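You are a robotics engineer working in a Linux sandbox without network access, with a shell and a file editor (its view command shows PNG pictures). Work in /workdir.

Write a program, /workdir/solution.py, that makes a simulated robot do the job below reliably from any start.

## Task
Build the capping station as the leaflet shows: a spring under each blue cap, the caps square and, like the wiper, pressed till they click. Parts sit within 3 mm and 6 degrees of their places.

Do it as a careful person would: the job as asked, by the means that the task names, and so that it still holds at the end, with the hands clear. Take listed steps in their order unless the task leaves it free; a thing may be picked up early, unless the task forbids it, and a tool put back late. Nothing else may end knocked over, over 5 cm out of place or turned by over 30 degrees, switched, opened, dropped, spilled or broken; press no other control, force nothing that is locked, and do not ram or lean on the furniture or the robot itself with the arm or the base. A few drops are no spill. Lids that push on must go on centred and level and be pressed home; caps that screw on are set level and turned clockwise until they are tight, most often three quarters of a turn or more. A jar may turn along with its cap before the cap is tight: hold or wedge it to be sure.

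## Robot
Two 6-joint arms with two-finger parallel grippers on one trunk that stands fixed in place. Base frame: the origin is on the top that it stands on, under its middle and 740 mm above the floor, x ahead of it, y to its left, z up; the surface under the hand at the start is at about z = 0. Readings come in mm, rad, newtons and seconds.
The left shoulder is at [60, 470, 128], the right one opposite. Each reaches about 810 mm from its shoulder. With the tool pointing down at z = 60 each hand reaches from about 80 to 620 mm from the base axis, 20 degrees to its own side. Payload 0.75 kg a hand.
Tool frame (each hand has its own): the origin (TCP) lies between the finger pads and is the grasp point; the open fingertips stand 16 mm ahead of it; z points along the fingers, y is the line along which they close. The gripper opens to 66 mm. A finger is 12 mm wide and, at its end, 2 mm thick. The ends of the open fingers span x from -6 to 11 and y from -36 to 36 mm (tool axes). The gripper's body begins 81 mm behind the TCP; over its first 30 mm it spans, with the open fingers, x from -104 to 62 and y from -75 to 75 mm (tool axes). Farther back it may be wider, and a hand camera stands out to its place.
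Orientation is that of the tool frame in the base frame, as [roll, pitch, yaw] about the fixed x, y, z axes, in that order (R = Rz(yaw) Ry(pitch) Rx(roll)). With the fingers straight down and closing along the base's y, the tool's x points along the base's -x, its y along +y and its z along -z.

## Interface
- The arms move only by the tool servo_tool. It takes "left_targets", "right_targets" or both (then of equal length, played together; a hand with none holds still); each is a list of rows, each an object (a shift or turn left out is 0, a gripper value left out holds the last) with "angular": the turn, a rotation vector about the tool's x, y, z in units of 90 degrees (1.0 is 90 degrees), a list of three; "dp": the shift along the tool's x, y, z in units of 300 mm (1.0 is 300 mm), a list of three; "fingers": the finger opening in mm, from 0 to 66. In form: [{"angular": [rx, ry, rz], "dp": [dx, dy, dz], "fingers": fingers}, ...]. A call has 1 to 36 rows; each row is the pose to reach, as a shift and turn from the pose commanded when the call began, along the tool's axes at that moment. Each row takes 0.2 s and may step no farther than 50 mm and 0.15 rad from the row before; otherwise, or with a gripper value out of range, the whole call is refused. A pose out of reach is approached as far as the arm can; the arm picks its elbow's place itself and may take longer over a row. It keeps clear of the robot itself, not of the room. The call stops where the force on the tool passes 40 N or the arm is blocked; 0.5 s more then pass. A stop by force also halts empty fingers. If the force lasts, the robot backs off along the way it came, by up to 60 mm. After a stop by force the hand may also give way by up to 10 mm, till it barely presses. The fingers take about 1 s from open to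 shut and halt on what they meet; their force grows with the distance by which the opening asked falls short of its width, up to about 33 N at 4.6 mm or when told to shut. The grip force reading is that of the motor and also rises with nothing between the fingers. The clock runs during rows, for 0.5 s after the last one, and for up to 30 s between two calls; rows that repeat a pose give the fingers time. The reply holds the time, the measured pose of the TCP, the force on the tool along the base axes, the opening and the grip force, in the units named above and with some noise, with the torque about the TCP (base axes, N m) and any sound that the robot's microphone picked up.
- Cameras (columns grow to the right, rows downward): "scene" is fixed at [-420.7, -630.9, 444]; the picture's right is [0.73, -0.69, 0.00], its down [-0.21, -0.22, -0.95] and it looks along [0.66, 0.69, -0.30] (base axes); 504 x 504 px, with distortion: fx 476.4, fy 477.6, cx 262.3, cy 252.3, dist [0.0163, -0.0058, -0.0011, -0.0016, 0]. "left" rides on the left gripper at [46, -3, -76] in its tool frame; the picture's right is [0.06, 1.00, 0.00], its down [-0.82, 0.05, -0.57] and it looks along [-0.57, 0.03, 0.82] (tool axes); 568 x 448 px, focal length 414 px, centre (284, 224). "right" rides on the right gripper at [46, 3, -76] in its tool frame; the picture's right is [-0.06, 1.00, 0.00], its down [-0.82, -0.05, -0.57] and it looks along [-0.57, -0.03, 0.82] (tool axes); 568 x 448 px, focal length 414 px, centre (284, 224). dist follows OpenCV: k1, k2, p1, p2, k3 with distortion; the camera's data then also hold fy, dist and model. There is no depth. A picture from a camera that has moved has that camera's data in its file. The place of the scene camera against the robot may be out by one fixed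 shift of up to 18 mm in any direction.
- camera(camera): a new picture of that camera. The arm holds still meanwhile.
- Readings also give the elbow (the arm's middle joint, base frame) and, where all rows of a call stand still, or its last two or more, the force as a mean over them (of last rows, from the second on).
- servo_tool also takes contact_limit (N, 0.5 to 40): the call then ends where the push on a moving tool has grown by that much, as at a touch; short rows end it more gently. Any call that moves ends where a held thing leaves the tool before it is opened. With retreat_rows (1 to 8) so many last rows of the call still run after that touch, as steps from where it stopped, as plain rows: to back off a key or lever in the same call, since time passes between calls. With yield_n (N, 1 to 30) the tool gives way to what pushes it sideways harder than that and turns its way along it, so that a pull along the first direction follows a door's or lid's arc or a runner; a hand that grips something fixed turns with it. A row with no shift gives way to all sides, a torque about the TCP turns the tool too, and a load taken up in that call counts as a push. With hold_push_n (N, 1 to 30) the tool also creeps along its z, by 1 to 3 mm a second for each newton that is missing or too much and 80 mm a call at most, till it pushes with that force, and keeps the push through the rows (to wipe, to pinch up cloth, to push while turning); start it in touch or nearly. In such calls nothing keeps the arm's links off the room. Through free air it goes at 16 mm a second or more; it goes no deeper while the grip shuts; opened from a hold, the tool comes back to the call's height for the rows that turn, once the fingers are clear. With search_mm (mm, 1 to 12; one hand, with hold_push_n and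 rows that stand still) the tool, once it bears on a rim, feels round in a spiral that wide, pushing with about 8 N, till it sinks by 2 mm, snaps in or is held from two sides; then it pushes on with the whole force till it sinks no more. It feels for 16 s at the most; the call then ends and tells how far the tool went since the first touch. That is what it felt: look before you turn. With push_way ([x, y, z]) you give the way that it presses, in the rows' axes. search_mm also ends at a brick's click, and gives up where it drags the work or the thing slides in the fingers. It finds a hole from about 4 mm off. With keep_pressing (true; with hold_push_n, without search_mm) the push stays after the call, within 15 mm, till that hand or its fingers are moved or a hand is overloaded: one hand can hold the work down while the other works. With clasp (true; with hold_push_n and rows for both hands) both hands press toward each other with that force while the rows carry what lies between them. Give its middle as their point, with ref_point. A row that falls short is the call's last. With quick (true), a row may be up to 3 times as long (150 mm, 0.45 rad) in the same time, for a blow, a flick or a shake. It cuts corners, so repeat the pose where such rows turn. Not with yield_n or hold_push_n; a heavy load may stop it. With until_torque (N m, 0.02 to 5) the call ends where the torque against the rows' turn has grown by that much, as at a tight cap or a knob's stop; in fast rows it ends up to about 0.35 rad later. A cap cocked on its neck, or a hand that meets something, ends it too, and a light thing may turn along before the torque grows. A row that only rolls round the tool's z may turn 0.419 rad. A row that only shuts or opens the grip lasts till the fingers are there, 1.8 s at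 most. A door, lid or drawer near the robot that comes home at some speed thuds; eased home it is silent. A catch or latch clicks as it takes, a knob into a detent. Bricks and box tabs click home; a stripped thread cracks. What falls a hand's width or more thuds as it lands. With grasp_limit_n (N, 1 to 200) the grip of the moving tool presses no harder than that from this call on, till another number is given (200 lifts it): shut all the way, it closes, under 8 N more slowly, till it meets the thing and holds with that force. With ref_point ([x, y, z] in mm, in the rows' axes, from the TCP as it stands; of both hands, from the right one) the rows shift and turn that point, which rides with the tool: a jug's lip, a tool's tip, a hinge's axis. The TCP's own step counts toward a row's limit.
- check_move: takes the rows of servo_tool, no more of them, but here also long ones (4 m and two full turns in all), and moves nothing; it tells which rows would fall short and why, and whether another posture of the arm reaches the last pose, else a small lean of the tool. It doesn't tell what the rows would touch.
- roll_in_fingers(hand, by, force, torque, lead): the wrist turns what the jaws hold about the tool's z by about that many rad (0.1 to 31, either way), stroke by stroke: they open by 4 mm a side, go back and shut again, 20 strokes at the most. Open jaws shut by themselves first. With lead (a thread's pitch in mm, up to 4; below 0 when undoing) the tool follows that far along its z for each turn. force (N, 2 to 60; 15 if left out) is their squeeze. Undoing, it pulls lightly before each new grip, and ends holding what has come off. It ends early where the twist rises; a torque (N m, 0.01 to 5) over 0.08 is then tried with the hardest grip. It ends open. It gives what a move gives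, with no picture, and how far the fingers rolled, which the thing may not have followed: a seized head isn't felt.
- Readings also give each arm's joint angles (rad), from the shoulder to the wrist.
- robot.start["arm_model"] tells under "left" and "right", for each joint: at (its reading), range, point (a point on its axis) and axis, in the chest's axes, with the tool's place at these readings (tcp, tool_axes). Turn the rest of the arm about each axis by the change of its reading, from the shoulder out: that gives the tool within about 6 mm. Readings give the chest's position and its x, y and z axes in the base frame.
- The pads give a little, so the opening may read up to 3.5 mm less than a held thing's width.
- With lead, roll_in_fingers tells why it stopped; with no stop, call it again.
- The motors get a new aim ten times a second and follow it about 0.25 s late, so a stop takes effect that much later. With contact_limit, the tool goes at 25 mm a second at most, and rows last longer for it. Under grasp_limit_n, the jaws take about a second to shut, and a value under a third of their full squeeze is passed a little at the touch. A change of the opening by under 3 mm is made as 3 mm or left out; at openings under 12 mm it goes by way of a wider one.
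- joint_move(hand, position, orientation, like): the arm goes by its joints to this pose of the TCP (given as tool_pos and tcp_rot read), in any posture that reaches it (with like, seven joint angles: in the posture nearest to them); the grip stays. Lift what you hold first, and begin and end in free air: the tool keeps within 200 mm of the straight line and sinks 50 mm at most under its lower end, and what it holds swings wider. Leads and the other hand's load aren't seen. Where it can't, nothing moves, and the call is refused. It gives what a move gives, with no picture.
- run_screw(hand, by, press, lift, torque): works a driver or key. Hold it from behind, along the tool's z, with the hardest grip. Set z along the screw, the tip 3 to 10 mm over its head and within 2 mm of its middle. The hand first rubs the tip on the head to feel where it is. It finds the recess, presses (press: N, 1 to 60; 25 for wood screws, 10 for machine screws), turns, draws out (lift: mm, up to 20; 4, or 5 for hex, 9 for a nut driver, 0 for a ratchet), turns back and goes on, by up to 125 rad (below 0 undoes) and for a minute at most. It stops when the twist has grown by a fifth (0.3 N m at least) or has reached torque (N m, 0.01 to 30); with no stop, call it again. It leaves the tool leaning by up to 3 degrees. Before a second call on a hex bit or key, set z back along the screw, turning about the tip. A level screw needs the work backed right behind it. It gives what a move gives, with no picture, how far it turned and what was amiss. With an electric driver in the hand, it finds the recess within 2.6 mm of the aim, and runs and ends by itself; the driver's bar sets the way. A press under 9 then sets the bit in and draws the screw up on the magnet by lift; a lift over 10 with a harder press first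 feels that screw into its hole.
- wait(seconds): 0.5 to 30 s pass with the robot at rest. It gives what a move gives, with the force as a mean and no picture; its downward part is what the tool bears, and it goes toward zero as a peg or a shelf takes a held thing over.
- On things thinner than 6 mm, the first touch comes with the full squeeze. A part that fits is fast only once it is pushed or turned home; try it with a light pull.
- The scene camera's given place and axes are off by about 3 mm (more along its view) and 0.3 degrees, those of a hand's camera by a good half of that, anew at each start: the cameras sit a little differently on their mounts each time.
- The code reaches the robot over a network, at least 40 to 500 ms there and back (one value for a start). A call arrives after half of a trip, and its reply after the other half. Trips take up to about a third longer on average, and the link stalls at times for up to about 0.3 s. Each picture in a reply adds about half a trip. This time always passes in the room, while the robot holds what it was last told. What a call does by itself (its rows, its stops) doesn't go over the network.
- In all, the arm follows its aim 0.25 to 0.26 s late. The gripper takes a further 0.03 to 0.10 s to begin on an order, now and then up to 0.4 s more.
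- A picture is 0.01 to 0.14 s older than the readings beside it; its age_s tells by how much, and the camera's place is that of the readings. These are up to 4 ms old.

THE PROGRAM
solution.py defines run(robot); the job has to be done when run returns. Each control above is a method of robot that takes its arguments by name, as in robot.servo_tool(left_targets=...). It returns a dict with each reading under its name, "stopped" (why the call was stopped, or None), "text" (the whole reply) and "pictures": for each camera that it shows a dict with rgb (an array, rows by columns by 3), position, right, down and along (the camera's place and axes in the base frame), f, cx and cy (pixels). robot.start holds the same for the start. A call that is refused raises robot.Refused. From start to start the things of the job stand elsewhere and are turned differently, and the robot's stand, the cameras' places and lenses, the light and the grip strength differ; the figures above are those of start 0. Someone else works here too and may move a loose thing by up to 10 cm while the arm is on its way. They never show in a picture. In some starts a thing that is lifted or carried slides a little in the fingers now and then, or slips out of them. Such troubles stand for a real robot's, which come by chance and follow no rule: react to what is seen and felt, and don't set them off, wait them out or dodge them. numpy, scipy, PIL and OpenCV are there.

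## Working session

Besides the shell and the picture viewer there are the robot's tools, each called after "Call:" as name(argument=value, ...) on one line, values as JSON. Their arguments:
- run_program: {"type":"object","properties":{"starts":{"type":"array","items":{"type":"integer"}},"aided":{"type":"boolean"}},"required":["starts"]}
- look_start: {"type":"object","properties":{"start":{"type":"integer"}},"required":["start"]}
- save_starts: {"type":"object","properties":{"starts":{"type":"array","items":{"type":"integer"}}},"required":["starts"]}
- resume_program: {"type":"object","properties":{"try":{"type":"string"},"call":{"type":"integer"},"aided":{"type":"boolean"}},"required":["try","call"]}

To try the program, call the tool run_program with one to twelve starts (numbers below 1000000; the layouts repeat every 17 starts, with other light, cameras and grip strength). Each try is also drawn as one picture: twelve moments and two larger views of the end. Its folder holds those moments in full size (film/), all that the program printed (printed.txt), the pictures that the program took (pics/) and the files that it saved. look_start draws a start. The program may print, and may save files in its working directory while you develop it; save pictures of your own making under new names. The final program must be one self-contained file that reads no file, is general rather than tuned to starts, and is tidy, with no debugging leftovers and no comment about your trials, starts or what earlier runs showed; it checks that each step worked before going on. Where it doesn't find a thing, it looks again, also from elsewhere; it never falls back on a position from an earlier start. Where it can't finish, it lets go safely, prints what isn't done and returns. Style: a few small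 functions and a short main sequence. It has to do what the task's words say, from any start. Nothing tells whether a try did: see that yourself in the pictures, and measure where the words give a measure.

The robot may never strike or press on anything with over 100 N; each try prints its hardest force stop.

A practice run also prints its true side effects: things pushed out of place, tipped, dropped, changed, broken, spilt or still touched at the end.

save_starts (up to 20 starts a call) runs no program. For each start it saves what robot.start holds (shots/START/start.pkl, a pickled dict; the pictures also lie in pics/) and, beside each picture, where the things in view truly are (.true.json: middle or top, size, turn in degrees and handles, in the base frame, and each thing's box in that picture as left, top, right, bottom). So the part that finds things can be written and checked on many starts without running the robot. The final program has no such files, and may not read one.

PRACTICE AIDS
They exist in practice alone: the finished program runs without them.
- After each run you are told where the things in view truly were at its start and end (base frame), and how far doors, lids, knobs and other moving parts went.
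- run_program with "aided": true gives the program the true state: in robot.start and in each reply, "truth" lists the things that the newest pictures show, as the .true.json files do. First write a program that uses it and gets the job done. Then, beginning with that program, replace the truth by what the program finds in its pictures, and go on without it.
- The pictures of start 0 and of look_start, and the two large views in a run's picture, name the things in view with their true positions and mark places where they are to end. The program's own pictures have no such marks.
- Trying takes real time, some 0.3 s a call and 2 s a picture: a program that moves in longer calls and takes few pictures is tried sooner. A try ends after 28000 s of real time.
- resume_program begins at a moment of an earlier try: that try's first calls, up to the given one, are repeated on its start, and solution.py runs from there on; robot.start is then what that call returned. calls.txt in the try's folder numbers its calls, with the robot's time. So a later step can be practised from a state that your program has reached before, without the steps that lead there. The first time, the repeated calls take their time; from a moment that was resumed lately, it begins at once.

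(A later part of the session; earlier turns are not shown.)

View /workdir/tmp/a.png

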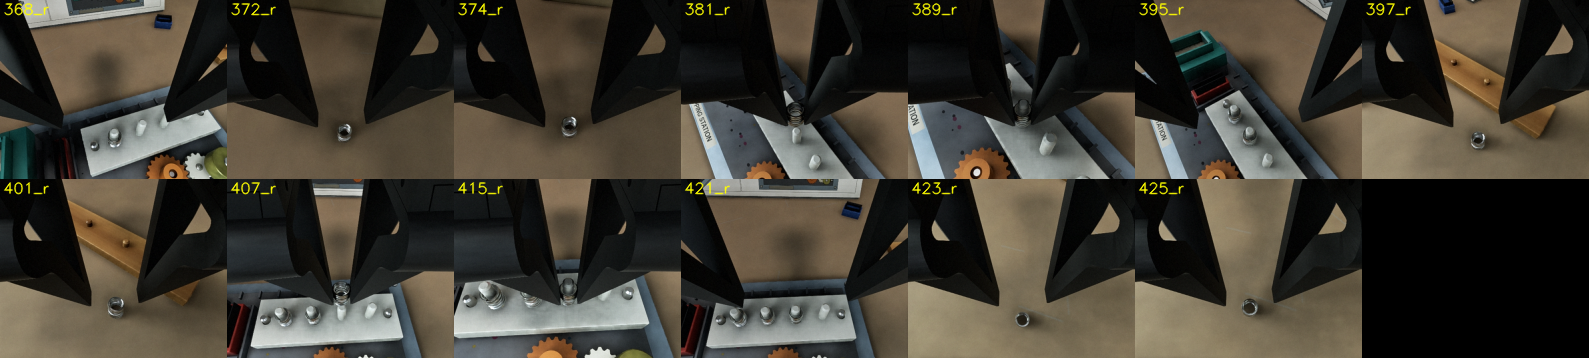

